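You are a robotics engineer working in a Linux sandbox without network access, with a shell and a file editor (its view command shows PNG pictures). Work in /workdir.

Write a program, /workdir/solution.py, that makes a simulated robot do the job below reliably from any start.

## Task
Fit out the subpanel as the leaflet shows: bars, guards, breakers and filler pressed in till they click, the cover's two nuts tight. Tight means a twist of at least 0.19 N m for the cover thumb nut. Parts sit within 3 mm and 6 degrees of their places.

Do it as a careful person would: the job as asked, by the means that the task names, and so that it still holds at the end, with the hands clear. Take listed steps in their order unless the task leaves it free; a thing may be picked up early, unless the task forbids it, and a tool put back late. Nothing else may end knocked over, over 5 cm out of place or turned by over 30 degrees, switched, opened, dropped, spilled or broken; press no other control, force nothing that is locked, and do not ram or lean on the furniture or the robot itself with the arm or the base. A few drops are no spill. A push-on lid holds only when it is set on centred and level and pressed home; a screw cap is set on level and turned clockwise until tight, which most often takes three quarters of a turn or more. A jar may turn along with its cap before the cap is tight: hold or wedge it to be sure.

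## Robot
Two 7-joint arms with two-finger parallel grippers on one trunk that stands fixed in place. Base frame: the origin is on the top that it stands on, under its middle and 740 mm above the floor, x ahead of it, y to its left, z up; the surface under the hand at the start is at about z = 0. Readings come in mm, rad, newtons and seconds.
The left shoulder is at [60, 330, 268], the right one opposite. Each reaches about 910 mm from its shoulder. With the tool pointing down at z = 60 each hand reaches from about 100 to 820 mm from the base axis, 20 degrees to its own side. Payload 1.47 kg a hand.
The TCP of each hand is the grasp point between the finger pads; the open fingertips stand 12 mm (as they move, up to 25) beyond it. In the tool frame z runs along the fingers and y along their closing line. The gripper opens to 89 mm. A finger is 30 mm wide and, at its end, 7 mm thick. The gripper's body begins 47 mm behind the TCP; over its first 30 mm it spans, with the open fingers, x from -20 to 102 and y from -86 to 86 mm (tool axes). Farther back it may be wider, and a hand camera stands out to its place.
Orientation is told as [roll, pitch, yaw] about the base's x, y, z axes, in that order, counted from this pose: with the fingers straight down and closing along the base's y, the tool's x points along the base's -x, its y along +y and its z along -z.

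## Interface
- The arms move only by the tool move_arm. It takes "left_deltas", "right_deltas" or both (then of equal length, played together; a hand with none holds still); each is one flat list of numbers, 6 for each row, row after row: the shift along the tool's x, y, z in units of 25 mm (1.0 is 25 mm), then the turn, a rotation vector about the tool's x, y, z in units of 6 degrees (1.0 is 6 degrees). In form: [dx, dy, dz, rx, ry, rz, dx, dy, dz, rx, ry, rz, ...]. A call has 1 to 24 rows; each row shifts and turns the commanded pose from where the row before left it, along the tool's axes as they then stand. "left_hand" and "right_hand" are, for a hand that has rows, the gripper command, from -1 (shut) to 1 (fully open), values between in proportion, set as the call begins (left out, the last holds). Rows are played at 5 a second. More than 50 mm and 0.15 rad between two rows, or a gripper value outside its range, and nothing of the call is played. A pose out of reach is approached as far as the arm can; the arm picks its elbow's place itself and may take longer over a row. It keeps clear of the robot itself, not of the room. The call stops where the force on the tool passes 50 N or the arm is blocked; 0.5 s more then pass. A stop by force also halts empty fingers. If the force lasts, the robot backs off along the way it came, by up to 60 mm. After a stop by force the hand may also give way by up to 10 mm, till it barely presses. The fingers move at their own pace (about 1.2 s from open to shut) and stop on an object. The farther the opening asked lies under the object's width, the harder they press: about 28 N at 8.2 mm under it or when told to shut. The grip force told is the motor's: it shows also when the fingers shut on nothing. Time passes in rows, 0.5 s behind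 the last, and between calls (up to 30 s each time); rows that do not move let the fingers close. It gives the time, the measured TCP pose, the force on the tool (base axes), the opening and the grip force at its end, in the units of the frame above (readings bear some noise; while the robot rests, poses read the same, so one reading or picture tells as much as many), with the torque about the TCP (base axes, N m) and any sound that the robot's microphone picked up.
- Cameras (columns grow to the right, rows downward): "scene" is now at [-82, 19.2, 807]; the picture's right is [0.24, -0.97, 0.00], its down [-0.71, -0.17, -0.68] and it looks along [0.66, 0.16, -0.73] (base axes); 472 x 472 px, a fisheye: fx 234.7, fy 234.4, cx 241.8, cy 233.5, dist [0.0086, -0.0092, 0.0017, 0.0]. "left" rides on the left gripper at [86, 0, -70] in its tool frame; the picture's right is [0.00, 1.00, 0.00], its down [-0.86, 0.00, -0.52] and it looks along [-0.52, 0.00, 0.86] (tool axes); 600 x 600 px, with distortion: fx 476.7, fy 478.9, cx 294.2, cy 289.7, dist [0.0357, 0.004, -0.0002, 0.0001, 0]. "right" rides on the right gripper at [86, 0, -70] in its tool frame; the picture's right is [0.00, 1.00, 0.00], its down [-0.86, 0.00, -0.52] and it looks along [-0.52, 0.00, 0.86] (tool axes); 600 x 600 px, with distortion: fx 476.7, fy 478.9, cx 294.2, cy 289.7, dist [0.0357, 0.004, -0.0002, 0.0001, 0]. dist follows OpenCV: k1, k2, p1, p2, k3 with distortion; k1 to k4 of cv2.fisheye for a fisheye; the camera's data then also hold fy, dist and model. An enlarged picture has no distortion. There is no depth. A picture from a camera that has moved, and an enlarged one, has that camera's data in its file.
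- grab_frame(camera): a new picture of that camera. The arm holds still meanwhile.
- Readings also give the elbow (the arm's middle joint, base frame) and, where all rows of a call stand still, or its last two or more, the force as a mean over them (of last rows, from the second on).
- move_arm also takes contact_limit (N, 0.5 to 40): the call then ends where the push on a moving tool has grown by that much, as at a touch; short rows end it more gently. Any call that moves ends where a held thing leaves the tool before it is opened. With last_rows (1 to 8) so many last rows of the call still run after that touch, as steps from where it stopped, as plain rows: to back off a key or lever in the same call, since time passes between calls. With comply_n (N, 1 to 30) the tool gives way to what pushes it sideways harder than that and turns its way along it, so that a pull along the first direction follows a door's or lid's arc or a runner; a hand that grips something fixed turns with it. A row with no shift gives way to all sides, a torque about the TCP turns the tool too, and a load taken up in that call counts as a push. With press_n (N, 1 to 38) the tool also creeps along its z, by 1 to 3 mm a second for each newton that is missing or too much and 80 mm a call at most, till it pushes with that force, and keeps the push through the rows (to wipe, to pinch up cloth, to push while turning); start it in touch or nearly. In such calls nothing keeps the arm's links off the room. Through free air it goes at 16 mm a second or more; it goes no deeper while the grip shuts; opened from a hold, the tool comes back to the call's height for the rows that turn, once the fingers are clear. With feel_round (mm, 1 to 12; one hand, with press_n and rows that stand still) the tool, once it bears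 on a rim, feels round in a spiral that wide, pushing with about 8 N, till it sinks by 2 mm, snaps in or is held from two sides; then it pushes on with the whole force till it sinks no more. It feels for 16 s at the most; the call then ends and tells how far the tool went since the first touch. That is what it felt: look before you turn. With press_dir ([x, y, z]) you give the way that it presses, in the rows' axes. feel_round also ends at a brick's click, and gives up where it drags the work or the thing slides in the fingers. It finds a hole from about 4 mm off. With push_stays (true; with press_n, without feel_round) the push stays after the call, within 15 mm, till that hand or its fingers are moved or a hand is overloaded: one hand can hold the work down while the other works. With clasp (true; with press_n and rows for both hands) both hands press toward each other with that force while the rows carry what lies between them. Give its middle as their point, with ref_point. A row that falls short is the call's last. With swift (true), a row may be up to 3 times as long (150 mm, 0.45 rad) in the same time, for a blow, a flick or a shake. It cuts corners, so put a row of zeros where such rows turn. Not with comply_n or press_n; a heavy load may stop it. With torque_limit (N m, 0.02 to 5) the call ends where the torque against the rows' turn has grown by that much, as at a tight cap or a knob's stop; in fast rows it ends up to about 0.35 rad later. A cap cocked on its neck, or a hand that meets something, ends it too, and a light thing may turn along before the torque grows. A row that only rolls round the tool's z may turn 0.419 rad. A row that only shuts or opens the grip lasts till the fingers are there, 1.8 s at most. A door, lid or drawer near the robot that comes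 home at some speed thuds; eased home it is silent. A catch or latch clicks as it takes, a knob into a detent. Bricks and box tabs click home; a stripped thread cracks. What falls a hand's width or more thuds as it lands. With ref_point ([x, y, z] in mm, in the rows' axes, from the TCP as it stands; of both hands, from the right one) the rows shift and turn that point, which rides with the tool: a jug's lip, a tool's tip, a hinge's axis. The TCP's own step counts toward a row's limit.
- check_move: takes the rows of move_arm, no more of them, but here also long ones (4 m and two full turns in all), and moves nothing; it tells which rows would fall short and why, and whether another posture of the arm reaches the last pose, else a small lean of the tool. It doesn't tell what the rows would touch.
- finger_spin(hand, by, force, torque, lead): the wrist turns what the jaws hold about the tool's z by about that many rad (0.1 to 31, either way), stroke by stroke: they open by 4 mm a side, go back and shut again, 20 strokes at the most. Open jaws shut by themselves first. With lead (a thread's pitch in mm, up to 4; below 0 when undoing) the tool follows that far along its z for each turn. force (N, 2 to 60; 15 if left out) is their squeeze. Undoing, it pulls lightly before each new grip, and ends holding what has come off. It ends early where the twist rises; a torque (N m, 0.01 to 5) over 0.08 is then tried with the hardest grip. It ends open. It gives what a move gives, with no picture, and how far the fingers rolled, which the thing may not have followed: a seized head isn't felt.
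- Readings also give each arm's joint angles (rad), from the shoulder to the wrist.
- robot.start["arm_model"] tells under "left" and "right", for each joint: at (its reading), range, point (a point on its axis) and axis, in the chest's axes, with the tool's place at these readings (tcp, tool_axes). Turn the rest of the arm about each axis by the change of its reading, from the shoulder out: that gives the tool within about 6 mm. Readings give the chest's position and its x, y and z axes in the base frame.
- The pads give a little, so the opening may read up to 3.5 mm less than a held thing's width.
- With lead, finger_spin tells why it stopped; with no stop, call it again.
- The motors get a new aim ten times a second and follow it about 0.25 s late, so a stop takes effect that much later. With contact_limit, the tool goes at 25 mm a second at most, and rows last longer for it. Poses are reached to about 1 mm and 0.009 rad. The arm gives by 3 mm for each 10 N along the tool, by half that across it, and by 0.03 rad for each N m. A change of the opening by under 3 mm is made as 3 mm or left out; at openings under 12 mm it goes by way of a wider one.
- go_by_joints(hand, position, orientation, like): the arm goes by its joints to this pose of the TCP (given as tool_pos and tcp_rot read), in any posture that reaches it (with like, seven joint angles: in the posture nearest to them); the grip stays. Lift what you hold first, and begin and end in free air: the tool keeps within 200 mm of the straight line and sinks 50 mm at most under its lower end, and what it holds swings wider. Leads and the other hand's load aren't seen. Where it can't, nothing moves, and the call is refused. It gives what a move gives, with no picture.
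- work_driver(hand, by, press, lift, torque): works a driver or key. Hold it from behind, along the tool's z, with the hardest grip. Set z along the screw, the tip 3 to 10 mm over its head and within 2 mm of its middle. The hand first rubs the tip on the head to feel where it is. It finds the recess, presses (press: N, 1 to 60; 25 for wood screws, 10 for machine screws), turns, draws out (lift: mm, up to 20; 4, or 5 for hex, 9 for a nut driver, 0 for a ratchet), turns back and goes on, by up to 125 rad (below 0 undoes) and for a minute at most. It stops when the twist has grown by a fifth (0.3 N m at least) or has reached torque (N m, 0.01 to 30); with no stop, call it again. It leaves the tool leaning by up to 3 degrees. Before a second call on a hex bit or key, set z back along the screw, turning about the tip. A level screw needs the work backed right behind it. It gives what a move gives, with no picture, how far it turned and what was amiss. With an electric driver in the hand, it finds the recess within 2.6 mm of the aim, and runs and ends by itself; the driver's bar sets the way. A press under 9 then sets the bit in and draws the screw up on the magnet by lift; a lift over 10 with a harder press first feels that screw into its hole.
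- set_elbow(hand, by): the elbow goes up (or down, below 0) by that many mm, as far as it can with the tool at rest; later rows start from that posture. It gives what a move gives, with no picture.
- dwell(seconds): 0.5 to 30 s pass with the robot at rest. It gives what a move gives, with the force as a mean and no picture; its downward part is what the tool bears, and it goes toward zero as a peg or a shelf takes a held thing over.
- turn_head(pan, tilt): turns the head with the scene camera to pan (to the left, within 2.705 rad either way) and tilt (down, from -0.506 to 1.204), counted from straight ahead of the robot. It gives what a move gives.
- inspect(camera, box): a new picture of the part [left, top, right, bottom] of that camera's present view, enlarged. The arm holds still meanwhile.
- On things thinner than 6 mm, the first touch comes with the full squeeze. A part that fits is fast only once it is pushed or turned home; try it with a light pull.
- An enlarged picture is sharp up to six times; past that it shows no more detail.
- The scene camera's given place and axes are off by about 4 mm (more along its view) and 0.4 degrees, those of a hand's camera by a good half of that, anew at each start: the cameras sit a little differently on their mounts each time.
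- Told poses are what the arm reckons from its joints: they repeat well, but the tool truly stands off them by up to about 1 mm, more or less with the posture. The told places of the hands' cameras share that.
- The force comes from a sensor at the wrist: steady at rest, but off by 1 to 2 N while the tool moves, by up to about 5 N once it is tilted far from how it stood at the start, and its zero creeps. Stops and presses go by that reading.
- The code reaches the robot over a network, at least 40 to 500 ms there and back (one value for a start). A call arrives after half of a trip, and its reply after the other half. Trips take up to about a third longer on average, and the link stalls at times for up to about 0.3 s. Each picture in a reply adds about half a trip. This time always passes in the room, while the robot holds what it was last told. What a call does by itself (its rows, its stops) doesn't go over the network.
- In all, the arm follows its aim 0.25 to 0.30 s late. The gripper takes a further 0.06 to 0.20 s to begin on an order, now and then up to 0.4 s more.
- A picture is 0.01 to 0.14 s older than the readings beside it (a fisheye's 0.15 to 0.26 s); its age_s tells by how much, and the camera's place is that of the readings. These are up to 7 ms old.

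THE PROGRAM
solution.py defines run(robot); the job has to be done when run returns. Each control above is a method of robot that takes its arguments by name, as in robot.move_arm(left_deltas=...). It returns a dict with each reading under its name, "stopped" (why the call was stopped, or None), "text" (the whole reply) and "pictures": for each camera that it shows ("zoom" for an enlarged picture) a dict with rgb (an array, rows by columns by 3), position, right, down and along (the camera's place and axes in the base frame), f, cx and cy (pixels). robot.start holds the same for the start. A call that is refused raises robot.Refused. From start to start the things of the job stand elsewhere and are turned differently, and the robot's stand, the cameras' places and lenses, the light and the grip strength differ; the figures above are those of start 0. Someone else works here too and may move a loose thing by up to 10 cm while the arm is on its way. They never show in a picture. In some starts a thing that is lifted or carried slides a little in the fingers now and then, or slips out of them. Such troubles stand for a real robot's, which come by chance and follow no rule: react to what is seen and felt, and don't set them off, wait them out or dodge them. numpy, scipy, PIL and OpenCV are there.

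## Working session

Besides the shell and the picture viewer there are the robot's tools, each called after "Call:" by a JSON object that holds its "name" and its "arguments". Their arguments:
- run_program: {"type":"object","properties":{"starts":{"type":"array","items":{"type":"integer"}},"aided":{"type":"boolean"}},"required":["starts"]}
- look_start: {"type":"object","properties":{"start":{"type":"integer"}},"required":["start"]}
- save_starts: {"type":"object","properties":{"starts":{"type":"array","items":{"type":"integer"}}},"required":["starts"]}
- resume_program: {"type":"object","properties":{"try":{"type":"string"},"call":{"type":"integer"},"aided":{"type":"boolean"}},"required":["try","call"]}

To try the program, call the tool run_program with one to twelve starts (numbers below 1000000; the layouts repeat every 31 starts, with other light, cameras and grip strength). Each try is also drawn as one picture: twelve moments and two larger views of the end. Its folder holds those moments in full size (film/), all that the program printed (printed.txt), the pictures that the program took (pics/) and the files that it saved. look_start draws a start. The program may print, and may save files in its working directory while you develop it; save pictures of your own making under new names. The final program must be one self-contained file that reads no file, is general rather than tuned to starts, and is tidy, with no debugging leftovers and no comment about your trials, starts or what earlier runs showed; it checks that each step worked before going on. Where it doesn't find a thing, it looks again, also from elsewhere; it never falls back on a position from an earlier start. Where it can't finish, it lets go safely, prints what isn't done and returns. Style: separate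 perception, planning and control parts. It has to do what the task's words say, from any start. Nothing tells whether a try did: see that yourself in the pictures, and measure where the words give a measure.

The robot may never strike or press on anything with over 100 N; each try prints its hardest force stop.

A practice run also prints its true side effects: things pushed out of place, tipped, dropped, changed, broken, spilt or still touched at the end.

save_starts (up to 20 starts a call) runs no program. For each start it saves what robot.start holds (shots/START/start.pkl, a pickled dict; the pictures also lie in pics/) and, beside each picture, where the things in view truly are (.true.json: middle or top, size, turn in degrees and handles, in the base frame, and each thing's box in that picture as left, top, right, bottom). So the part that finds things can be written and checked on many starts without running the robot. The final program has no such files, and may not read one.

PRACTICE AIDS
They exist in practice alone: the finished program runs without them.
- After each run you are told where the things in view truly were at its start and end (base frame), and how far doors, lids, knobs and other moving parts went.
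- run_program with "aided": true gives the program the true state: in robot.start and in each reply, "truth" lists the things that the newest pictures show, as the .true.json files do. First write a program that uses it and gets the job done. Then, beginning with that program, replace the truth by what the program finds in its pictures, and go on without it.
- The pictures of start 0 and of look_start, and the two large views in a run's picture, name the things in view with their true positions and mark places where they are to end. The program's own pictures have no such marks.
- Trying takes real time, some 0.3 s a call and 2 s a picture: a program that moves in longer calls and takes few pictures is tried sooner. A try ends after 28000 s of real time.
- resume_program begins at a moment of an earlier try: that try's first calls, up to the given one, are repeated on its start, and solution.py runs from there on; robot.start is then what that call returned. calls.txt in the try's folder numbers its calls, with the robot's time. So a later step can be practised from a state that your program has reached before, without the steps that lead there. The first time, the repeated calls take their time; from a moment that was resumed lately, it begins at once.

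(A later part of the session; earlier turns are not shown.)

```bash
cd /workdir; cp -r src src_bak9; cat src/h_scout.py; cat dev/mock.py
```

```text
# =============================================================================
# Looking: where to point the cameras, and when
# =============================================================================


@functools.cache
def finger_shape(width):
    return Shape(fingers(width) + hand(width)[:2], piece=100.0)


class Lost(Setback):
    """A part is found nowhere."""


class Scout:
    def __init__(self, body):
        self.body, self.planner, self.world = body, body.planner, body.planner.world

    def view(self, arm, *box):
        """A picture, with all that is known to hide things in it."""
        view, load = arm.picture(*box), self.body.load
        view.blockers = [(finger_shape(round(arm.width)), view.tool)] + [(t.kind.shape, t.pose) for t in self.world.things if not t.loose]
        if load:
            view.blockers.append((load.kind.shape, view.tool @ load.pose))
        return view

    def closer(self, arm, view, point, reach=80.0):
        """An enlarged picture of what lies within reach of a point."""
        half = np.clip(reach * view.f / apply(inverse(view.pose), point)[2], 50, 295)
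        middle = np.clip(view.project(point), half + 2, 598 - half)
        return self.view(arm, (*(middle - half), *(middle + half)))

    def aim(self, point, distance, sides, choose=lambda tools: tools, **options):
        """Points a hand's camera at a spot, and gives that arm."""
        for side in sides:
            for tool in choose(self.planner.viewpoints(side, point, distance, self.body.arms[side].joints, **options))[:3]:
                try:
                    arm = self.body.use(side)
                    self.body.travel(arm, tool, WIDEST)
                    if arm.aim[2, 3] > tool[2, 3] + 1:
                        arm.line(tool)
                    return arm
                except Setback:
                    continue
        raise Setback("no camera gets a view of the place")

    def sweep(self):
        """Finders for pictures from high over the whole table."""
        finders = []
        for side, headings in (("right", (35, -10)), ("left", (-75, -25, 25, 65, 105))):
            arm = self.body.use(side)
            for angle in np.multiply(headings, DEG):
                tool = hanging((0, 0, 0), angle, 0.5434)
                eye = apply(flat(*self.planner.arms[side].base, angle), (400, 0, 540))
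                try:
                    self.body.travel(arm, pose(eye - (tool @ CAMERA)[:3, 3]) @ tool)
                    finders.append(self.world.read(self.view(arm)))
                except Setback:
                    continue
        return finders

    def survey(self):
        """Finds the box, the leaflet and the cover, and notes where else something stands."""
        for arm in self.body.arms.values():
            with contextlib.suppress(Setback):
                arm.rise(max(0, 420 - arm.aim[2, 3]))
        world, finders = self.world, self.sweep()
        world.box = world.find_large(BOX, finders)
        if not world.box:
            raise Setback("the subpanel isn't in sight")
        leaflet = world.find_large(LEAFLET, finders, world.box.pose @ shift(y=300))
        for reach in (25, 5) if leaflet else ():  # in one picture alone, its print passes for its edge
            leaflet.pose = fit_on_table([finder.view for finder in finders], LEAFLET, leaflet.pose, reach)[0]
        world.find_large(COVER, finders)
        for finder in finders:
            world.update(finder)

    def around(self, point, distance, tilts, side):
        """Pictures of a place from as many different sides as there are tilts."""
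        views = []

        def most_different(tools):
            return sorted(tools, key=lambda tool: -min((norm(rotvec(inverse(view.tool) @ tool)) for view in views), default=0))
        for tilt in tilts:
            with contextlib.suppress(Setback):
                views.append(self.view(self.aim(point, distance, [side], most_different, tilts=(tilt,))))
        if len(views) < 2:
            raise Setback("the place can't be seen from enough sides")
        return views

    def calibrate(self, side):
        """Measures how a hand's camera sits on its mount, by the box as seen from several sides."""
        arm, world = self.body.arms[side], self.world
        if arm.calibrated or side not in self.planner.handy_sides():
            return
        views = self.around(apply(world.box.pose, (0, 0, 30)), 340, (0.0, 0.5, 0.2, 0.55), side)
        change, mount, match = calibrate(views, [world.box] + world.fitted)
        if match.support < 0.2:
            raise Setback("the box doesn't look as expected")
        if not any(other.calibrated for other in self.body.arms.values()):
            world.box.pose = change @ world.box.pose
        arm.mount, arm.calibrated = mount, True

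    def sides_for(self, point, distance):
        """The arms whose cameras can look at a point; the first is made ready for it."""
        sides = [side for side in self.planner.nearest_sides(point) if self.planner.viewpoints(side, point, distance, np.zeros(7))]
        if not sides:
            raise Setback("no camera gets a view of the place")
        self.calibrate(sides[0])
        return sides

    def look(self, point, distance=330.0, doubted=()):
        """Brings what is known round a spot up to date, finding the doubted things anew; gives the arm and its picture."""
        arm = self.aim(point, distance, self.sides_for(point, distance))
        view = self.view(arm)
        self.world.things[:] = [thing for thing in self.world.things if thing not in doubted]
        self.world.update(self.world.read(view), functools.partial(self.closer, arm, view))
        return arm, view

    def explore(self, enough):
        """Looks where parts may lie, till enough() is true."""
        visited = []
        while not enough() and len(visited) < 16:
            spot = self.world.unexplored(visited)
            if spot is None:
                break
            visited.append(spot)
            try:
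                self.look(spot, 380)
            except Setback:
                continue
        return enough()

    def rummage(self, kind, point, reach=140, doubted=None):
        """Looks from all sides for a part that may lie in any pose near a point; it may be one whose pose is doubted."""
        things, point, distance = self.world.things, np.append(point[:2], 35), 440 if kind is COVER else 300
        with contextlib.suppress(Setback):
            views = self.around(point, distance, (0.0, 0.5, 0.45, 0.55, 0.4), self.sides_for(point, distance)[0])
            others = [thing for thing in things if thing is not doubted]
            merit, T = Rummage(views, self.world.mats, others, kind, point, reach).best([doubted.pose] if doubted else [])
            if merit > 0.65 and doubted:
                doubted.pose = T
            elif merit > 0.65:
                things.append(Thing(kind, T))

    def search(self, kind, count=1, spot=None):
        """Looks till so many such parts are known: by the spot where one went, on the mat, in the box, then everywhere."""
        world, box, seen = self.world, self.world.box.middle, self.world.clear.copy()

        def enough():
            return len(world.of_kind(kind)) >= count

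        def comb_mat():
            yield self.explore(enough)
            for puzzle in world.puzzles_near(box if spot is None else spot)[:3]:
                yield self.rummage(kind, puzzle, 60)

        def efforts():
            yield
            if spot is not None:
                if norm((spot - box)[:2]) < 200:
                    yield self.rummage(kind, box + 0.4 * (spot - box))
                world.forget(spot, 280)
            yield from comb_mat()
            for thing in [world.box] + (world.of_kind(COVER) if kind is not COVER else []):
                yield self.rummage(kind, thing.middle)
            world.forget(box, math.inf)
            for finder in self.sweep():
                world.update(finder)
            yield from comb_mat()
        found = any(enough() for _ in efforts())
        world.clear |= seen & ~world.strange
        if not found:
            raise Lost(f"a {kind.name} isn't in sight")

    def review(self, point):
        """A new look round a spot where something went amiss, and a close one at each part there."""
        world, point = self.world, np.append(point[:2], 10)
        world.things[:] = [thing for thing in world.things if not thing.loose or thing.on_mat or norm((thing.middle - point)[:2]) > 150]
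        covers = [thing for thing in world.of_kind(COVER) if norm(thing.middle - point) < 120]
        world.forget(point, 140)
        arm, view = self.look(point, 480 if covers else 330, covers)
        for thing in [t for t in world.things if t.loose and t.kind in PARTS and norm(t.middle - point) < 70 and t.on_mat]:
            kind = thing.kind
            finder = world.enlarged(self.closer(arm, view, thing.middle, kind.radius + 20), thing)
            found = finder.identify(finder.view.project(thing.middle), PARTS, [(kind, kind.rest_of(thing.pose))])
            merit, seen = finder.rate(kind, thing.pose)
            if found and found[0] > merit + 0.02:
                merit, seen = found
            thing.kind, thing.pose = seen.kind, seen.pose
            if merit < 0.1:
                world.things.remove(thing)

    def confirm(self, arm, thing):
        """From just over a thing: its pose as this arm sees it, or None if it lies so differently that a new plan is due."""
        kind, view = thing.kind, self.view(arm)
        if view.blocked(apply(thing.pose, kind.shape.middle)).mean() > 0.75:
            return thing.pose
        merit, seen = fit_lying(view, kind, thing.pose, 6)
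        for reach, alias, margin in [(20, None, 0.05)] + [(3, alias, 0.015 + 0.04 * thing.revisions) for alias in kind.aliases] if thing.on_mat else ():
            other = fit_lying(view, kind, thing.pose if alias is None else seen @ alias, reach)
            if other[0] > merit + margin:
                merit, seen = other
        if merit < max(0.2, (0.42 if thing.on_mat else 0.3) - 0.07 * thing.troubles):
            raise Setback("the part has moved", thing.middle)
        moved, thing.pose = kind.gap(seen, thing.pose), raised(seen, thing.middle[2] - apply(seen, kind.middle)[2])
        if thing.on_mat:
            thing.kind = Finder(view, self.world.mats[arm.side]).best_sort(kind, seen, 6)
        if moved < 12 and thing.kind is kind:
            return seen
        thing.revisions += 1
        return None

    def off_seat(self, arm, kind, seat):
        """How far a thing that was let go stands off its seat."""
        spread = (0.4, 0.4, 3, 0.003, 0.003, 1e-4) if kind is NUT else (2, 2, 3, 3 / kind.radius, 3 / kind.radius, 2 / kind.radius)
        change, match = fit_near([self.view(arm)], [Thing(kind, seat)], apply(seat, kind.middle), spread, 8)
        return kind.gap(change @ seat, seat) if match.support > 0.3 else math.inf
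"""mock.py layout [seed] [slip=p] [slide=p] [move=p] [skip=n] [fresh]: the job's logic against a crude stand-in for the robot"""
import sys,os; sys.path.insert(0,'/workdir/dev')
exec(open('/workdir/dev/lib.py').read())
args=dict(a.split('=') if '=' in a else (a,1) for a in sys.argv[2:]); L=sys.argv[1]
rng=np.random.default_rng(int(args.get('seed',0)))
TW,TP,_,D=load_state(f'/workdir/states/L{L}.pkl' if L.isdigit() else L)
START=pickle.load(open(f'/workdir/shots/{L if L.isdigit() else 3}/start.pkl','rb'))
out=f'/tmp/mock{os.path.basename(L)}_{args.get("seed",0)}'; os.system(f'rm -rf {out}; mkdir -p {out}'); os.chdir(out)
exec(open('/workdir/dev/hook.py').read())
if 'pics' not in args: draw_match=keep=lambda *a,**k:None
if 'extra' in args: exec(open(args['extra']).read())
UN=np.linalg.inv(TINTS)
def rgb_of(p): return np.exp((MAT+(np.array(PAINTS[p][0]) if p else 0))@UN)-8
@functools.cache
def polys(shape):
    out=[]
    for n,s in enumerate(shape.solids):
        for f in Shape._faces(s):
            out.append((n,f,s[np.abs(s@f[:3]+f[3])<1e-3]))
    return out
LIGHT=unit(np.array([0.35,0.55,0.75]))
def render(cam,f,c,items):
    N=900; k=1.5; f=f*k; c=(np.array(c)+.5)*k-.5
    u,v=np.meshgrid((np.arange(N,dtype='f4')-c[0])/f,(np.arange(N,dtype='f4')-c[1])/f); R=cam[:3,:3].astype('f4')
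    dz=np.minimum(R[2,0]*u+R[2,1]*v+R[2,2],-1e-3); zb=-cam[2,3]/dz
    x=cam[0,3]+zb*(R[0,0]*u+R[0,1]*v+R[0,2]); y=cam[1,3]+zb*(R[1,0]*u+R[1,1]*v+R[1,2])
    lo,hi=CELLS[TW.table].min(0)+10,CELLS[TW.table].max(0)-10
    im=np.where(((x>lo[0])&(x<hi[0])&(y>lo[1])&(y<hi[1]))[...,None],rgb_of(None),np.array([120,100,90])).astype('f4'); zb=zb+0.3
    for shape,paints,T in items:
        M=inverse(cam)@T
        for n,fa,pts in polys(shape):
            nn=M[:3,:3]@fa[:3]; p=apply(M,pts); d=nn@p[0]
            if d>=0 or p[:,2].min()<15: continue
            px=p[:,:2]/p[:,2:]*f+c; a=np.clip(np.floor(px.min(0)).astype(int),0,N); b=np.clip(np.ceil(px.max(0)).astype(int)+1,0,N)
            if (b<=a).any(): continue
            m=np.zeros((b[1]-a[1],b[0]-a[0]),'u1'); fill(m,px-a); sl=(slice(a[1],b[1]),slice(a[0],b[0]))
            z=d/np.minimum(nn[0]*u[sl]+nn[1]*v[sl]+nn[2],-1e-4); m=(m>0)&(z<zb[sl]); zb[sl][m]=z[m]
            sh=0.78+0.3*(T[:3,:3]@fa[:3])@LIGHT+0.006*(pts[:,2].mean()%23-11)
            if shape in (GROUND_BAR.shape,NEUTRAL_BAR.shape) and n: sh*=0.6
            im[sl][m]=rgb_of(paints[n])*sh
    im=cv2.resize(im,(600,600),interpolation=cv2.INTER_AREA)
    return np.clip(im+rng.normal(0,1,im.shape),0,255).astype('u1')
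class Mock:
    class Refused(Exception): pass
    def __init__(s):
        s.start=dict(START); s.start.update(D['start']); s.things=[Thing(t.kind,t.pose.copy(),t.loose) for t in TW.things]; s.box=TW.box.pose; s.steps=leaflet_steps(); s.clock=0
        s.a={}
        for side in ('left','right'):
            K=TP.arms[side]; T=tool_pose(START[side+'_tool_pos'],START[side+'_tcp_rot']); q=K.solve(T,np.array(START[side+'_joint angles']),20,False)[0][0]
            s.a[side]=dict(aim=T,tool=T,q=q,w=89.,F=0.,held=None,rel=None,K=K)
        s.turned=0; s.heard=None; s.hits=set(); s.events=Counter()
    def reply(s,stopped=None,**more):
        r=dict(stopped=stopped,text='',clock=s.clock,heard=s.heard,**more); s.heard=None; s.clock+=0.9
        for side,a in s.a.items(): r.update({side+'_tool_pos':a['tool'][:3,3].round(1).tolist(),side+'_tcp_rot':tool_angles(a['tool']),side+'_joint angles':a['q'].tolist(),side+'_width':round(a['w'],1),side+'_ft_force':[0,0,round(a['F'],1)],side+'_torque':[0,0,0]})
        return r
    def seat_of(s,th,T):
        for st in s.steps:
            if st.kind is th.kind:
                S=s.box@st.seat
                for tw in th.kind.twins:
                    if norm((S@tw-T)[:2,3])<3 and norm(rotvec(inverse(S@tw)@T))<(0.14 if th.kind is NUT else 0.06): return S@tw
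    def under(s,pts,but):
        """how deep these points are in something"""
        deep=max(0,-pts[:,2].min()); what='table'
        for t in s.things:
            if t is but or norm(t.middle[:2]-pts[:,:2]).min()>t.kind.radius: continue
            q=apply(inverse(t.pose),pts); q=q[((q>t.kind.shape.low)&(q<t.kind.shape.high)).all(1)]; q=q[t.kind.shape.holds(q,-0.4)] if len(q) else q
            if len(q):
                up=t.pose[2,:3]; d=next((d for d in np.arange(0.25,30,0.5) if not t.kind.shape.holds(q+d*up,-0.4).any()),30)
                if d>deep: deep,what=d,t
        return deep,what
    def contact(s,a,T):
        th=a['held']
        if th and not th.loose: return max(0,th.pose[2,3]-(T@a['rel'])[2,3]),None
        if th and (S:=s.seat_of(th,P:=T@a['rel'])) is not None and (d:=S[2,3]+(0 if th.kind is COVER or not th.loose else 6 if th.kind is NUT else 1.5)-P[2,3])>0: return d,(th,S)
        deep,what=s.under(apply(T,np.vstack(gripper_points(round(a['w']+0.5)))),th)
        for t in s.things if a['w']<3 else ():
            if t.kind in PARTS and norm((t.middle-T[:3,3])[:2])<8 and (S:=s.seat_of(t,t.pose)) is not None: return max(0,t.pose[2,3]+t.kind.shape.high[2]+fingertip(0)-T[2,3]),(t,S)
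        if deep>0.5: return deep,'gripper on '+(what if isinstance(what,str) else what.kind.name)
        if th:
            P=T@a['rel']; S=s.seat_of(th,P)
            if S is not None: return 0,None
            deep,what=s.under(apply(P,skin(th.kind)),th)
            return deep,None if what=='table' else 'load on '+what.kind.name
        return 0,None
    def drop(s,a,tumble):
        th=a['held']; a['held']=None; k=th.kind; S=s.seat_of(th,th.pose)
        if not th.loose: return
        if S is not None and th.pose[2,3]-S[2,3]<26: th.pose=raised(S,0 if k is COVER else 6 if k is NUT else 1.5); s.turned=0; return
        low=apply(th.pose,k.shape.corners)[:,2].min(); m=th.middle
        if low>6 and not tumble: SAY('MOCK let go high',k.name,low)
        if tumble and low>15 and k is not COVER: T=flat(*(m[:2]+rng.normal(0,20,2)),rng.uniform(0,7))@k.rests[rng.integers(min(3,len(k.rests)))]
        else:
            R=max(((r@inverse(tw)) for r in k.rests for tw in k.twins),key=lambda r:r[2,:3]@th.pose[2,:3]); M=th.pose@inverse(R); T=flat(*m[:2],heading(M[:,0]))@R
        for _ in range(200):
            if s.under(apply(raised(T,0.1),skin(k)),th)[0]<0.3 and s.under(apply(raised(T,3),skin(k)),th)[0]<0.3 and (np.abs(apply(inverse(s.box),apply(T,k.shape.corners))[:,:2])>(165,125)).any(1).all(): break
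            if not tumble: SAY('MOCK set down on something',k.name); break
            T=shift(*rng.normal(0,12,2))@T
        th.pose=T
    def hand(s,a,w):
        if a['held']:
            if w>a['w']+1: s.drop(a,False); a['w']=w
            return
        for t in s.things if w<a['w'] else ():
            if t.kind in PARTS+[COVER]:
                p=apply(inverse(a['tool'])@t.pose,fine(t.kind)); p=p[(np.abs(p[:,0])<PAD)&(p[:,2]<fingertip(min(89,np.ptp(p[:,1]),a['w']))-0.6)&(p[:,2]>-20)&(np.abs(p[:,1])<a['w']/2)]
                if len(p)>3 and np.ptp(p[:,1])>w:
                    p=apply(inverse(a['tool'])@t.pose,fine(t.kind))
                    for width in np.arange(a['w'],w,-0.5):
                        q=p[(np.abs(p[:,0])<PAD)&(p[:,2]<fingertip(width))&(p[:,2]>-20)&(np.abs(p[:,1])<a['w']/2)]
                        if len(q) and np.ptp(q[:,1])>=width:
                            a['held']=t; a['w']=width-0.3; a['rel']=shift(y=-(q[:,1].max()+q[:,1].min())/2)@inverse(a['tool'])@t.pose; t.pose=a['tool']@a['rel']
                            a['slip']=rng.uniform(30,500) if rng.random()<float(args.get('slip',0)) else 1e9; a['slide']=rng.uniform(30,300) if rng.random()<float(args.get('slide',0)) else 1e9
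                            return
        a['w']=w
    def go(s,a,T,limit):
        """one small step; gives why it stopped"""
        way=norm(T[:3,3]-a['aim'][:3,3]); a['aim']=T; out=np.append(unit(T[:2,3]-a['K'].base),0)*0
        deep,what=s.contact(a,T); a['F']=deep/GIVE; a['tool']=pose((out+Z)*deep)@T
        if isinstance(what,tuple) and what[0].kind not in (COVER,NUT) and a['F']>24 and what[0].loose:
            what[0].loose=False; what[0].pose=what[1]; s.heard='snap'; a['tool']=raised(a['tool'],-1.5)
        if isinstance(what,str) and (what,_G['n']) not in s.hits: s.hits.add((what,_G['n'])); SAY('MOCK HIT',what,'%.1f'%deep,T[:3,3],'guarded' if limit else 'UNGUARDED')
        if a['held'] and a['held'].loose:
            a['held'].pose=a['tool']@a['rel']; a['slip']-=way; a['slide']-=way
            if a['slide']<0 and not deep: a['slide']=1e9; a['rel']=about_pads(nudge(rng.normal(0,1,6)*(2,0,1.5,0,0.06,0)))@a['rel']; LOG('MOCK slide')
            if a['slip']<0 and (np.abs(apply(inverse(s.box),a['held'].middle)[:2])>(150,110)).any(): k=a['held']; s.drop(a,True); a['w']=max(0,a['w']-12); SAY('MOCK slip',k.kind.name,k.middle); return 'the held thing has left the tool'
        if limit and a['F']-a['F0']>limit: return 'the force on the tool changed by as much as was asked'
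        if a['F']>50: SAY('MOCK FORCE STOP'); a['aim']=a['tool']; a['F']=0; return 'the force on the tool passed 50 N'
    def poses(s,a,rows):
        T=a['aim']; out=[]
        for r in np.reshape(rows,(-1,6)): T=T@nudge(r*([25]*3+[6*DEG]*3)); out.append(T)
        return out
    def move_arm(s,contact_limit=None,**k):
        side='left' if 'left_deltas' in k else 'right'; a=s.a[side]; a['F0']=a['F']; rows=np.reshape(k[side+'_deltas'],(-1,6)); stop=None
        assert len(rows)<=24 and norm(rows[:,:3]).max()<=2 and norm(rows[:,3:]).max()*6*DEG<=0.15
        if side+'_hand' in k: s.hand(a,(k[side+'_hand']+1)*44.5); s.clock+=0.8
        for T in s.poses(a,rows):
            q,ok=a['K'].solve(T,a['q'],10,False)
            if not ok[0]: SAY('MOCK out of reach'); a['aim']=a['tool']; break
            a['q']=q[0]; A=a['aim']; d=np.append((inverse(A)@T)[:3,3],rotvec(inverse(A)@T)); s.clock+=max(0.2,norm(d[:3])/25*bool(contact_limit))
            n=max(1,math.ceil(norm(d[:3])/(12 if not s.contact(a,T)[0] else 0.7)))
            for j in range(1,n+1):
                stop=s.go(a,A@nudge(d*j/n),contact_limit)
                if stop: a['aim']=a['tool']; r=s.reply(stop); a['F']=0; return r
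        return s.reply()
    def check_move(s,**k):
        side='left' if 'left_deltas' in k else 'right'; a=s.a[side]; q=a['q']; good=True
        for T in s.poses(a,k[side+'_deltas']): q,ok=a['K'].solve(T,q,20,False); good&=ok[0]
        return dict(text='every row is in reach' if good else 'another posture')
    def go_by_joints(s,hand,position,orientation,like):
        a=s.a[hand]; T=tool_pose(position,orientation); q,ok=a['K'].solve(T,np.array(like),20,False); a['F0']=0
        if not ok[0]: raise s.Refused('no posture')
        if not a['held'] and rng.random()<float(args.get('move',0)):
            t=min([t for t in s.things if t.loose and t.on_mat],key=lambda t:norm(t.middle[:2]-T[:2,3]),default=None)
            if t and norm(t.middle[:2]-T[:2,3])<50 and T[2,3]<230:
                for _ in range(50):
                    P=pose(t.middle)@flat(*rng.uniform(-70,70,2),rng.normal(0,0.3))@pose(-t.middle)@t.pose; pts=apply(P,skin(t.kind))
                    if Relief(World([o for o in s.things if o is not t])).over(pts*(1,1,0),20).min()>=0 and TW.table[cells(pts)].all(): t.pose=P; SAY('MOCK moved',t.kind.name,t.middle); break
        s.clock+=1.2+np.abs(q[0]-a['q']).max()*1.1
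        for p in np.linspace(a['q'],q[0],3+int(np.abs(q[0]-a['q']).max()/0.06)):
            a['q']=p; stop=s.go(a,a['K'].forward(p)[0][0],None)
            if stop: a['aim']=a['tool']; return s.reply(stop)
        s.go(a,T,None); return s.reply()
    def finger_spin(s,hand,by,**k):
        a=s.a[hand]; t=min((t for t in s.things if t.kind is NUT),key=lambda t:norm(t.middle-a['tool'][:3,3])); S=s.seat_of(t,t.pose); s.clock+=60; a['w']=34
        if S is None or norm((t.middle-a['tool'][:3,3])[:2])>3: return s.reply(**{'fingers rolled':20})
        d=min(2.9,t.pose[2,3]-S[2,3]); t.pose=raised(t.pose,-d); a['aim']=a['tool']=raised(a['aim'],-d); t.loose=d>2.8
        return s.reply(None if t.loose else 'the twist at the wrist rose to the torque asked for',**{'fingers rolled':d*6.3})
    def inspect(s,camera,box):
        cam=s.a[camera]['tool']@CAMERA; k=600/(box[2]-box[0]); f=477*k; c=(np.array([294.2,289.7])-box[:2]+.5)*k-.5
        items=[(t.kind.shape,t.kind.paints,t.pose) for t in s.things]+[(finger_shape(round(a['w'])),['dark']*9,a['tool']) for a in [s.a[camera]]]
        return s.reply(pictures=dict(zoom=dict(rgb=render(cam,f,c,items),f=f,cx=c[0],cy=c[1],right=cam[:3,0],down=cam[:3,1],along=cam[:3,2],position=cam[:3,3])))
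@functools.cache
def fine(kind): return surface(kind.shape.solids,2.5)
SKEW=0
R=Mock()
if 'fresh' not in args:
    for a in D['arms']: D['arms'][a]=(np.eye(4),a=='left',np.eye(4))
    n=int(args.get('skip',0)); D['mats']={k:MAT for k in D['mats']}
    for st in leaflet_steps()[:n]:
        i=next(i for i,e in enumerate(D['things']) if e[0]==st.kind.name and e[2]); D['things'][i]=(st.kind.name,R.box@st.seat,False,True); R.things[i]=Thing(st.kind,R.box@st.seat,False); D['todo']-=1
    RESUME=base64.b64encode(zlib.compress(pickle.dumps(D)))
run(R)
print('MOCK END',L,'loose:',[t.kind.name for t in R.things if t.loose and t.kind is not COVER],'cpu %.0f'%time.process_time())
```

```bash
cd /workdir; cat src/a_geometry.py | head -120; grep -n "class World" -A95 src/d_scene.py
```

```text
import contextlib
import functools
import gc
import itertools
import math
from collections import Counter, namedtuple

import cv2
import numpy as np
from scipy.spatial import ConvexHull
from scipy.spatial.transform import Rotation

# =============================================================================
# Geometry: millimetres and radians; a pose is a 4 x 4 matrix
# =============================================================================

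X, Y, Z = np.eye(3)
DEG = math.pi / 180


def pose(position=(0, 0, 0), rotation=np.eye(3)):
    T = np.eye(4)
    T[:3, :3], T[:3, 3] = rotation, position
    return T


def shift(x=0.0, y=0.0, z=0.0):
    return pose((x, y, z))


def turn(axis, angle):
    return pose(rotation=Rotation.from_rotvec(np.multiply(axis, angle)).as_matrix())


def righting(up):
    """The least turn that makes this direction point up."""
    return turn(unit(np.cross(up, Z)) if up[:2].any() else X, math.acos(np.clip(up[2], -1, 1)))


def flat(x, y, yaw):
    c, s = math.cos(yaw), math.sin(yaw)
    return np.array([[c, -s, 0, x], [s, c, 0, y], [0, 0, 1, 0], [0, 0, 0, 1]])


def nudge(v):
    """The pose of a shift and a rotation vector, six numbers."""
    return pose(v[:3], Rotation.from_rotvec(v[3:6]).as_matrix())


def inverse(T):
    return pose(-T[:3, :3].T @ T[:3, 3], T[:3, :3].T)


def apply(T, points):
    return np.asarray(points, float) @ T[:3, :3].T + T[:3, 3]


def apply_each(poses, points):
    """The points under each of several poses."""
    return points @ poses[:, :3, :3].transpose(0, 2, 1) + poses[:, None, :3, 3]


def raised(T, by):
    return shift(z=by) @ T


def rotvec(T):
    return Rotation.from_matrix(T[:3, :3]).as_rotvec()


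def norm(v):
    return np.linalg.norm(v, axis=-1)


def unit(v):
    return v / np.maximum(norm(v), 1e-9)[..., None]


def wrap(angle):
    return (angle + math.pi) % (2 * math.pi) - math.pi


def heading(v):
    return math.atan2(v[1], v[0])


def block(x, y, z, bevel=0.0):
    """Corners of a block given by three ranges, with all its edges bevelled."""
    spans = np.sort(np.array([x, y, z], float), axis=1)
    middle, half = spans.mean(1), np.diff(spans)[:, 0] / 2
    signs = np.array(list(itertools.product((-1, 1), repeat=3)))
    if not bevel:
        return middle + signs * half
    return np.vstack([middle + signs * (half - bevel * (1 - axis)) for axis in np.eye(3)])


def extrude(axis, span, outline):
    """Corners of a prism along x (0) or y (1); the outline is in the other of them and z."""
    return np.array([(a, b, z) if axis == 0 else (b, a, z) for a in span for b, z in outline], float)


def lathe(x, y, outline, sides=16):
    """Corners of an upright round body; the outline is in radius and height."""
    angles = np.arange(sides) * 2 * math.pi / sides
    return np.array([(x + r * math.cos(a), y + r * math.sin(a), z) for r, z in outline for a in angles])


def surface(solids, spacing):
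    """Points spread over these solids' faces, their corners among them."""
    points = list(solids)
    for a, b, c in np.vstack([solid[ConvexHull(solid).simplices] for solid in solids]):
        count = math.ceil(1.5 * max(norm(b - a), norm(c - a), norm(c - b)) / spacing)
        weights = np.mgrid[:count + 1, :count + 1].reshape(2, -1).T / count
        points.append(a + weights[weights.sum(1) <= 1] @ [b - a, c - a])
    points = np.vstack(points)
    return points[np.unique(np.floor(points / spacing), axis=0, return_index=True)[1]]


class Shape:
    """A union of convex solids, with its edges cut into short pieces for matching."""
236:class World:
237-    """What is known of the table: its things, where the mat was seen, and what is there but unexplained."""
238-
239-    def __init__(self, columns):
240-        self.things, self.box, self.mats = list(columns), None, {}
241-        self.fitted = []  # the things that sit in the box
242-        self.puzzles = []  # spots where something was seen from near by but not made out
243-        self.clear, self.strange, self.suspect, self.table, self.inland = np.zeros((5,) + CELLS.shape[:2], bool)
244-
245-    def of_kind(self, kind):
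246-        return [thing for thing in self.things if thing.kind is kind and thing.loose]
247-
248-    def read(self, view):
249-        """Notes where a picture shows the mat, and gives its finder."""
250-        finder = Finder(view, self.mats.get(view.camera, MAT))
251-        self.mats[view.camera] = finder.mat
252-        self.clear |= self._spread(view, finder.bare) > 0.9
253-        solid = [patch for area, patch in blobs(widen(self.clear, -5)) if area > 6000]
254-        if solid:
255-            table = np.zeros(self.table.shape, np.uint8)
256-            stamp(table, CELLS[np.any(solid, 0)])
257-            self.table, self.inland = widen(table, 5) > 0, widen(table, -3) > 0
258-        return finder
259-
260-    @staticmethod
261-    def _spread(view, image):
262-        """An image of the picture's size, laid out on the table."""
263-        pixels = view.project(np.dstack([CELLS, np.zeros(CELLS.shape[:2])]))
264-        return view.sample(pixels, image.astype(np.float32)) * view.inside(pixels)
265-
266-    def prepare(self, finder, but=None):
267-        """Leaves in a finder only what is on the table and is not a known thing; gives each pixel's place."""
268-        view = finder.view
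269-        ground = view.ground(np.mgrid[:view.size[0], :view.size[1]].T)
270-        finder.filled[~self.table[cells(ground)]] = 0
271-        for thing in self.things:
272-            if thing is not but:
273-                finder.explain(thing, 3 if thing.kind in PARTS + [BOX, COVER] else 12)
274-        return ground
275-
276-    @staticmethod
277-    def _seeds(finder, ground, thinnest, area=True):
278-        """(pixel, radius in mm) of the thickest unexplained patches, one after the other."""
279-        view = finder.view
280-        size = ((ground - view.pose[:3, 3]) @ view.pose[:3, 2]) / view.f
281-        todo = (area & (size < 2.5)).astype(np.uint8)
282-        for _ in range(40):
283-            todo[finder.filled <= 0] = 0
284-            _, radius, _, at = cv2.minMaxLoc((cv2.distanceTransform(todo, cv2.DIST_L2, 3) * size).astype(np.float32))
285-            if radius < thinnest:
286-                return
287-            yield np.array(at, float), radius
288-            cv2.circle(todo, at, round(max(1.6 * radius, 14) / size[at[::-1]]), 0, -1)
289-
290-    def find_large(self, kind, finders, near=None):
291-        """Looks for the box, the cover or (near a given pose) the leaflet; adds it if it is found."""
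292-        guesses, yaws = [], None if near is None else heading(near[:, 0]) + np.arange(-10, 11, 5) * DEG
293-        for finder in finders:
294-            seeds = [at for at, _ in itertools.islice(self._seeds(finder, self.prepare(finder), 25), 6)]
295-            for at in seeds if near is None else [finder.view.project(apply(near, kind.middle))]:
296-                if finder.view.inside(at, -200):
297-                    guesses += [(score, T, finder) for score, T in finder.guesses(kind, kind.rests[0], at, yaws)[:1]]
298-        rated = []
299-        for _, rough, finder in sorted(guesses, key=first, reverse=True)[:3]:
300-            for _, T in finder.guesses(kind, kind.rests[0], finder.view.project(apply(rough, kind.middle)), yaws):
301-                T, match = fit_on_table([finder.view], kind, fit_on_table([finder.view], kind, T, 20)[0], 4)
302-                _, bare, spill = finder.shares(kind, T)
303-                rated.append((match.support - 2 * bare - 0.3 * spill, Thing(kind, T, loose=kind is COVER)))
304-        merit, thing = max(rated, key=first, default=(0, None))
305-        if merit < 0.15:
306-            return None
307-        self.things.append(thing)
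308-        return thing
309-
310-    def station(self, points):
311-        """Which points lie where this job's parts belong: beside the box and not at the next job."""
312-        return apply(inverse(self.box.pose), points)[..., 0] < 380
313-
314-    def _recheck(self, finder):
315-        """Follows the loose things that a picture shows a little moved, and forgets those that are gone."""
316-        for thing in [thing for thing in self.things if thing.loose and thing.on_mat]:
317-            shown, bare, _ = finder.shares(thing.kind, thing.pose)
318-            gone = bare > 0.3
319-            if not gone and shown + bare > 0.85 and finder.scale(thing.middle) > 0.9:
320-                T, match = fit_on_table([finder.view], thing.kind, thing.pose, 5)
321-                gone = match.support <= 0.3 and bare > 0.08
322-                if match.support > 0.3:
323-                    thing.pose = T
324-            if gone:
325-                self.things.remove(thing)
326-                self.forget(thing.middle, 110 + thing.kind.radius)
327-
328-    def update(self, finder, closer=None):
329-        """Brings the things and the maps up to date by a picture; closer(point) gives an enlarged view of what is new."""
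330-        view = finder.view
331-        self._recheck(finder)
```

```bash
cd /workdir; export OMP_NUM_THREADS=1 OPENBLAS_NUM_THREADS=1; head -120 runs/036_start67/log.txt | cut -c1-220; ls runs/036_start67 | head -80 | tr '\n' ' '
```

```text
[28 73s 293]  calib [-1.51  1.81  0.97 -2.17  0.49  2.28  1.04  0.35  0.09] sup 0.72 4 [0.02 0.01 0.   0.27 0.17 0.05]
[31 84s 341]  identify 0.64 ground fault breaker rest 1 [267.53 482.23]
[32 84s 355]  identify 0.70 red breaker rest 1 [407.15 489.76]
[33 84s 369]  identify 0.52 blue breaker rest 1 [458.68 342.98]
[34 84s 378]  identify 0.71 guard rest 0 [403.25 628.29]
[35 84s 384]  identify 0.49 ground bar rest 1 [150.18 356.03]
[36 84s 390]  identify 0.79 guard rest 0 [193.49 347.48]
[37 84s 402]  identify 0.37 neutral bar rest 1 [596.37 577.39]
[38 84s 416]  identify 0.36 neutral bar rest 1 [546.38 586.36]
[39 84s 428]  identify 0.23 neutral bar rest 0 [569.9 582.3]
[40 84s 438]  identify 0.42 neutral bar rest 1 [615.06 570.94]
[41 84s 444]  identify None [366.53 715.95]
[44 109s 475]  identify 0.71 red breaker rest 1 [ 91.25 450.98]
[45 109s 483]  identify -0.14 guard rest 1 [ 31.12 648.21]
[46 109s 490]  identify -0.17 guard rest 1 [ 33.5  662.33]
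[49 118s 516]  identify 0.71 blue breaker rest 1 [548.27 696.09]
[50 118s 522]  identify 0.72 nut rest 0 [372.11 723.79]
[53 124s 549]  identify 0.82 main breaker rest 1 [152.58 653.24]
[54 124s 555]  identify 0.72 filler rest 0 [ 42.68 665.42]
[58 133s 582]  identify 0.67 nut rest 0 [503.4  265.52]
[58 133s 582] FOUND Counter({'red breaker': 2, 'blue breaker': 2, 'guard': 2, 'nut': 2, 'cover': 1, 'ground fault breaker': 1, 'ground bar': 1, 'neutral bar': 1, 'main breaker': 1, 'filler': 1})
[58 133s 582] STEP ground bar
[59 133s 617]   check left hand would fall short: row 4 (row 4: the arm would meet the robot's body; short by 99.0 mm and 0.14 rad; no clear posture reaches the last pose from here)
[61 133s 646]   check left hand would fall short: row 6 (row 6: the arm would meet the robot's body; short by 67.0 mm and 0.471 rad; no clear posture reaches the last pose from here)
[63 133s 677]   check left hand would fall short: row 4 (row 4: the arm would meet the robot's body; short by 79.0 mm and 0.105 rad; no clear posture reaches the last pose from here)
[66 133s 690] MOVE guard left from [200.59 350.33   9.5 ] r0 rest 0 lean 0>0 w 22/36 to [280.  60.   0.]
[67 162s 696]    move_arm l {'left_hand': -0.19} p [419.6 228.5 275.7] F [-0.3  0.6  0.2] M [-0.07 -0.03 -0.01] w 35.6  
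[69 164s 701]   REFUSED go_by_joints it found no way there; nothing moved {'position': array([189.6 , 344.37, 158.46]), 'like': array([ 0.72, -0.72, -0.48,  2.8 ,  2.78, -1.03, -2.11])} [array([ 0.53, -0.69, -0.34,  2.73
[71 165s 706]   REFUSED go_by_joints it found no way there; nothing moved {'position': array([189.6 , 344.37, 158.46]), 'like': array([ 0.72, -0.72, -0.48,  2.8 ,  2.78, -1.03, -2.11])} [array([ 0.65, -0.72, -0.42,  2.77
[73 166s 709]   REFUSED go_by_joints it found no way there; nothing moved {'position': array([189.6 , 344.37, 158.46]), 'like': array([ 0.72, -0.72, -0.48,  2.8 ,  2.78, -1.03, -2.11])} [array([ 0.71, -0.73, -0.46,  2.79
[75 168s 711]   REFUSED go_by_joints it found no way there; nothing moved {'position': array([189.6 , 344.37, 158.46]), 'like': array([ 0.72, -0.72, -0.48,  2.8 ,  2.78, -1.03, -2.11])} [array([ 0.75, -0.74, -0.48,  2.81
[77 168s 714]   REFUSED go_by_joints it found no way there; nothing moved {'position': array([189.6 , 344.37, 158.46]), 'like': array([ 0.72, -0.72, -0.48,  2.8 ,  2.78, -1.03, -2.11])} [array([ 0.78, -0.76, -0.5 ,  2.81
[77 168s 714] PRINT ground bar: the robot refused a move: it found no way there; nothing moved
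[77 168s 714] STEP ground bar
[79 168s 729] MOVE red breaker left from [ 96.64 447.39  12.  ] r1 rest 1 lean 38>38 w 72/86 to [311.03 600.77  12.  ]
[80 175s 735]    move_arm l {'left_hand': 0.93} p [207.3 353.  156.8] F [-0.1  0.6  0. ] M [-0.1  -0.01  0.  ] w 85.5  
[85 183s 757]    move_arm l {'contact_limit': 8} p [ 68.9 464.3  54.6] F [-0.3  0.6  0.1] M [-0.07 -0.01 -0.04] w 85.5  
[86 183s 759]  pregrasp red breaker 6 merit 0.82 moved [-0.43  0.54  1.5 ] 1.7
[86 183s 759]  pregrasp red breaker 20 merit 0.82 moved [-0.43  0.54  1.5 ] 1.7
[86 183s 759]  pregrasp red breaker 3 merit 0.75 moved [-0.   -0.01  0.07] 0.1
[88 187s 768]    move_arm l {'contact_limit': 8} p [ 68.9 465.   28.9] F [0.  0.4 0. ] M [-0.06  0.   -0.03] w 85.5  
[89 188s 772]    move_arm l {'left_hand': 0.35} p [ 68.9 464.9  28.9] F [-0.2  0.2  0.2] M [-0.09  0.04 -0.04] w 71.9  
[89 188s 773]  CARRY red breaker low 141 len 335 direct 276 1
[91 191s 785]   REFUSED go_by_joints it found no way there; nothing moved {'position': array([307.43, 603.  , 166.94]), 'like': array([-0.55, -0.02,  0.04,  2.31, -0.59,  1.27,  2.38])} [array([-1.96, -0.71, -0.11,  2.85
[95 204s 834]    move_arm l {'contact_limit': 8} p [307.4 603.3  48.7] F [-0.2  0.6 -0.4] M [-0.14 -0.11  0.06] w 71.9  
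[96 204s 837]    move_arm l {'contact_limit': 8} p [307.1 603.3  43.9] F [ 0.   0.6 -0.2] M [-0.14 -0.11  0.07] w 71.9  
[97 204s 839]  in hand red breaker [ 0.4  -0.09  0.48  0.12 -0.05 -0.04] sup 0.79 seen 143 [0.05 0.08 0.19]
[98 206s 844]    move_arm l {'contact_limit': 8} p [308.2 603.1  33.7] F [ 0.   0.7 -0.2] M [-0.15 -0.1   0.07] w 71.9  
[99 208s 851]    move_arm l {'contact_limit': 3} p [308.1 602.7  29. ] F [-0.1  0.1  1.1] M [-0.09 -0.08  0.06] w 71.9  stopped in row 7 (left hand): the force on the tool changed by as much as was asked; the c
[99 208s 851]  TOUCH True [ 0.11 -0.02  4.93] False
[100 209s 855]    move_arm l {'left_hand': 0.93} p [308.1 602.7  29. ] F [-0.2  0.5  0.8] M [-0.11 -0.09  0.05] w 85.5  
[101 210s 859] STEP ground bar
[101 210s 862] PRINT ground bar: there is no way to take the part
[103 218s 881]    move_arm l {'left_hand': 1.0} p [308.4 602.5 104.1] F [-0.2  0.5  0.9] M [-0.11 -0.1   0.04] w 88.4  
[106 221s 901]  identify 0.85 ground bar rest 1 [149.02 346.5 ]
[107 221s 912]  identify 0.81 guard rest 0 [200.13 349.89]
[107 221s 912]  reviewed [147.83 345.76   6.5 ] [('ground fault breaker', 1, array([276.14, 479.3 ,  12.  ])), ('ground bar', 1, array([146.89, 345.06,   6.5 ])), ('guard', 0, array([199.72, 349.59,   9.5 ]))] [('ground 
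[107 221s 912] STEP ground bar
[108 221s 933]   check left hand would fall short: row 3, 4, 5 (row 3: the arm would meet the robot's body; short by 19.0 mm and 0.192 rad; no clear posture reaches the last pose from here)
[110 221s 960]   check left hand would fall short: row 3 (row 3: the arm would meet the robot's body; short by 64.0 mm and 0.384 rad; no clear posture reaches the last pose from here)
[112 221s 972]   check left hand would fall short: row 3 (row 3: joint 2, 4 at its end (1 is at the shoulder); short by 62.0 mm and 0.035 rad; no clear posture reaches the last pose from here; it does with the tool turne
[113 221s 975] PRINT ground bar: there is no way to take the part
[116 248s 997]  identify 0.85 ground bar rest 1 [148.99 346.55]
[117 248s 1008]  identify 0.80 guard rest 0 [200.15 349.97]
[117 248s 1008]  reviewed [146.89 345.06   6.5 ] [('ground fault breaker', 1, array([276.14, 479.3 ,  12.  ])), ('ground bar', 1, array([146.9 , 345.06,   6.5 ])), ('guard', 0, array([199.75, 349.74,   9.5 ]))] [('ground
[117 248s 1008] STEP ground bar
[118 248s 1030]   check left hand would fall short: row 3, 4, 5 (row 3: the arm would meet the robot's body; short by 19.0 mm and 0.192 rad; no clear posture reaches the last pose from here)
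[120 248s 1061]   check left hand would fall short: row 3 (row 3: the arm would meet the robot's body; short by 64.0 mm and 0.384 rad; no clear posture reaches the last pose from here)
[122 248s 1072]   check left hand would fall short: row 2 (row 2: joint 2, 4 at its end (1 is at the shoulder); short by 62.0 mm and 0.017 rad; no clear posture reaches the last pose from here; it does with the tool turn
[123 248s 1075] PRINT ground bar: there is no way to take the part
[126 276s 1103]  identify 0.85 ground bar rest 1 [149.05 346.61]
[127 276s 1114]  identify 0.80 guard rest 0 [200.13 350.03]
[127 276s 1114]  reviewed [146.9  345.06   6.5 ] [('ground fault breaker', 1, array([276.14, 479.3 ,  12.  ])), ('ground bar', 1, array([146.9 , 345.07,   6.5 ])), ('guard', 0, array([199.74, 349.71,   9.5 ]))] [('ground
[136 305s 1202]  identify -0.48 filler rest 2 [-41.27 391.86]
[139 312s 1228]  identify -0.75 main breaker rest 1 [198.87 378.98]
[142 322s 1252] STEP ground bar
[143 322s 1268]   check left hand would fall short: row 5, 6 (row 5: the arm would meet the robot's body; short by 24.0 mm and 0.244 rad; no clear posture reaches the last pose from here)
[145 322s 1295]   check left hand would fall short: row 5, 6 (row 5: the arm would meet the robot's body; short by 21.0 mm and 0.209 rad; no clear posture reaches the last pose from here)
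[147 322s 1323]   check left hand would fall short: row 1, 2, 3 (row 1: the arm would meet the robot's body; short by 26.0 mm and 0.122 rad; no clear posture reaches the last pose from here)
[150 322s 1334] MOVE guard left from [200.8  348.86   9.5 ] r0 rest 0 lean 0>0 w 22/36 to [280.  60.   0.]
[151 350s 1340]    move_arm l {'left_hand': -0.19} p [214.8 345.5 275.6] F [0.1 0.6 0.7] M [-0.13 -0.02  0.04] w 35.6  
[155 356s 1356]   REFUSED go_by_joints it found no way there; nothing moved {'position': array([189.74, 343.02, 158.46]), 'like': array([ 0.73, -0.72, -0.48,  2.8 ,  2.78, -1.03, -2.11])} [array([ 0.64, -0.75, -0.34,  2.
[157 357s 1360]   REFUSED go_by_joints it found no way there; nothing moved {'position': array([189.74, 343.02, 158.46]), 'like': array([ 0.73, -0.72, -0.48,  2.8 ,  2.78, -1.03, -2.11])} [array([ 0.71, -0.75, -0.42,  2.
[159 358s 1364]   REFUSED go_by_joints it found no way there; nothing moved {'position': array([189.74, 343.02, 158.46]), 'like': array([ 0.73, -0.72, -0.48,  2.8 ,  2.78, -1.03, -2.11])} [array([ 0.74, -0.74, -0.45,  2.
[161 359s 1366]   REFUSED go_by_joints it found no way there; nothing moved {'position': array([189.74, 343.02, 158.46]), 'like': array([ 0.73, -0.72, -0.48,  2.8 ,  2.78, -1.03, -2.11])} [array([ 0.76, -0.74, -0.47,  2.
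[163 360s 1368]   REFUSED go_by_joints it found no way there; nothing moved {'position': array([189.74, 343.02, 158.46]), 'like': array([ 0.73, -0.72, -0.48,  2.8 ,  2.78, -1.03, -2.11])} [array([ 0.77, -0.74, -0.48,  2.
[163 360s 1368] PRINT ground bar: the robot refused a move: it found no way there; nothing moved
[163 360s 1368] STEP ground bar
[163 360s 1371] PRINT ground bar: there is no way to take the part
[164 367s 1387]    move_arm l {'left_hand': 1.0} p [206.6 348.1 157. ] F [0.  0.7 0.3] M [-0.1   0.01  0.  ] w 88.8  
[168 372s 1407]  identify 0.82 ground bar rest 1 [149.75 345.57]
[169 372s 1423]  identify 0.77 guard rest 0 [201.04 348.85]
[169 372s 1423]  reviewed [148.13 344.42   6.5 ] [('ground fault breaker', 1, array([277.64, 479.82,  12.  ])), ('ground bar', 1, array([146.4 , 345.17,   6.5 ])), ('guard', 0, array([199.31, 349.83,   9.5 ]))] [('ground
[169 372s 1423] STEP ground bar
[170 372s 1450]   check left hand would fall short: row 2, 3, 4 (row 2: the arm would meet the robot's body; short by 6.0 mm and 0.052 rad; no clear posture reaches the last pose from here)
[172 372s 1481]   check left hand would fall short: row 3, 4 (row 3: the arm would meet the robot's body; short by 17.0 mm and 0.14 rad; no clear posture reaches the last pose from here)
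[174 372s 1491]   check left hand would fall short: row 2 (row 2: joint 2, 4 at its end (1 is at the shoulder); short by 59.0 mm and 0.14 rad; no clear posture reaches the last pose from here; it does with the tool turne
[175 372s 1494] PRINT ground bar: there is no way to take the part
[178 403s 1520]  identify 0.82 ground bar rest 1 [149.06 345.46]
[179 403s 1535]  identify 0.80 guard rest 0 [199.55 349.83]
[179 403s 1535]  reviewed [146.4  345.17   6.5 ] [('ground fault breaker', 1, array([277.64, 479.82,  12.  ])), ('ground bar', 1, array([146.49, 345.16,   6.5 ])), ('guard', 0, array([199.37, 349.91,   9.5 ]))] [('ground
[179 403s 1535] STEP ground bar
[180 403s 1562]   check left hand would fall short: row 2, 3, 4 (row 2: the arm would meet the robot's body; short by 7.0 mm and 0.052 rad; no clear posture reaches the last pose from here)
[182 403s 1593]   check left hand would fall short: row 3, 4 (row 3: the arm would meet the robot's body; short by 17.0 mm and 0.14 rad; no clear posture reaches the last pose from here)
[184 403s 1604]   check left hand would fall short: row 2 (row 2: joint 2, 4 at its end (1 is at the shoulder); short by 59.0 mm and 0.14 rad; no clear posture reaches the last pose from here; it does with the tool turne
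[185 403s 1607] PRINT ground bar: there is no way to take the part
[188 436s 1631]  identify 0.82 ground bar rest 1 [149.04 345.4 ]
[189 436s 1647]  identify 0.80 guard rest 0 [199.61 349.91]
[189 436s 1647]  reviewed [146.49 345.16   6.5 ] [('ground fault breaker', 1, array([277.64, 479.82,  12.  ])), ('ground bar', 1, array([146.54, 345.13,   6.5 ])), ('guard', 0, array([199.36, 349.9 ,   9.5 ]))] [('ground
[189 436s 1647] STEP ground bar
[190 436s 1676]   check left hand would fall short: row 2, 3, 4 (row 2: the arm would meet the robot's body; short by 7.0 mm and 0.052 rad; no clear posture reaches the last pose from here)
[192 436s 1700]   check left hand would fall short: row 3, 4 (row 3: the arm would meet the robot's body; short by 17.0 mm and 0.14 rad; no clear posture reaches the last pose from here)
[194 436s 1711]   check left hand would fall short: row 2 (row 2: joint 2, 4 at its end (1 is at the shoulder); short by 59.0 mm and 0.14 rad; no clear posture reaches the last pose from here; it does with the tool turne
[195 436s 1714] PRINT ground bar: there is no way to take the part
[198 467s 1741]  identify 0.82 ground bar rest 1 [149.06 345.47]
[199 467s 1758]  identify 0.80 guard rest 0 [199.61 349.89]
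[199 467s 1758]  reviewed [146.54 345.13   6.5 ] [('ground fault breaker', 1, array([277.64, 479.82,  12.  ])), ('ground bar', 1, array([146.52, 345.32,   6.5 ])), ('guard', 0, array([199.34, 350.  ,   9.5 ]))] [('ground
[199 467s 1758] STEP ground bar
[200 467s 1784]   check left hand would fall short: row 2, 3, 4 (row 2: the arm would meet the robot's body; short by 7.0 mm and 0.052 rad; no clear posture reaches the last pose from here)
[202 467s 1843]   check left hand would fall short: row 3, 4 (row 3: the arm would meet the robot's body; short by 17.0 mm and 0.14 rad; no clear posture reaches the last pose from here)
E.npy calls.txt end.pkl film film.png k0031_id.pkl k0032_id.pkl k0033_id.pkl k0034_id.pkl k0035_id.pkl k0036_id.pkl k0037_id.pkl k0038_id.pkl k0039_id.pkl k0040_id.pkl k0041_id.pkl k0044_id.pkl k0045_id.pkl k0046_id.pkl k0049_id.pkl k0050_id.pkl k0053_id.pkl k0054_id.pkl k0058_id.pkl k0086_pre.pkl k0097_hand.pkl k0106_id.pkl k0107_id.pkl k0116_id.pkl k0117_id.pkl k0126_id.pkl k0127_id.pkl k0136_id.pkl k0139_id.pkl k0168_id.pkl k0169_id.pkl k0178_id.pkl k0179_id.pkl k0188_id.pkl k0189_id.pkl k0198_id.pkl k0199_id.pkl k0208_id.pkl k0209_id.pkl k0218_id.pkl k0219_id.pkl k0228_id.pkl k0229_id.pkl k0238_id.pkl k0239_id.pkl k0253_pre.pkl k0262_hand.pkl k0276_pre.pkl k0285_hand.pkl k0309_pre.pkl k0317_hand.pkl k0355_id.pkl k0356_id.pkl k0382_id.pkl k0383_id.pkl k0395_pre.pkl k0411_hand.pkl k0426_pre.pkl k0434_hand.pkl k0441_hand.pkl k0465_pre.pkl k0474_hand.pkl k0486_pre.pkl k0494_hand.pkl k0510_pre.pkl k0519_hand.pkl k0531_pre.pkl k0539_hand.pkl k0552_pre.pkl k0560_hand.pkl k0579_pre.pkl k0588_hand.pkl k0600_pre.pkl k0608_hand.pkl k0625_pre.pkl 
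```

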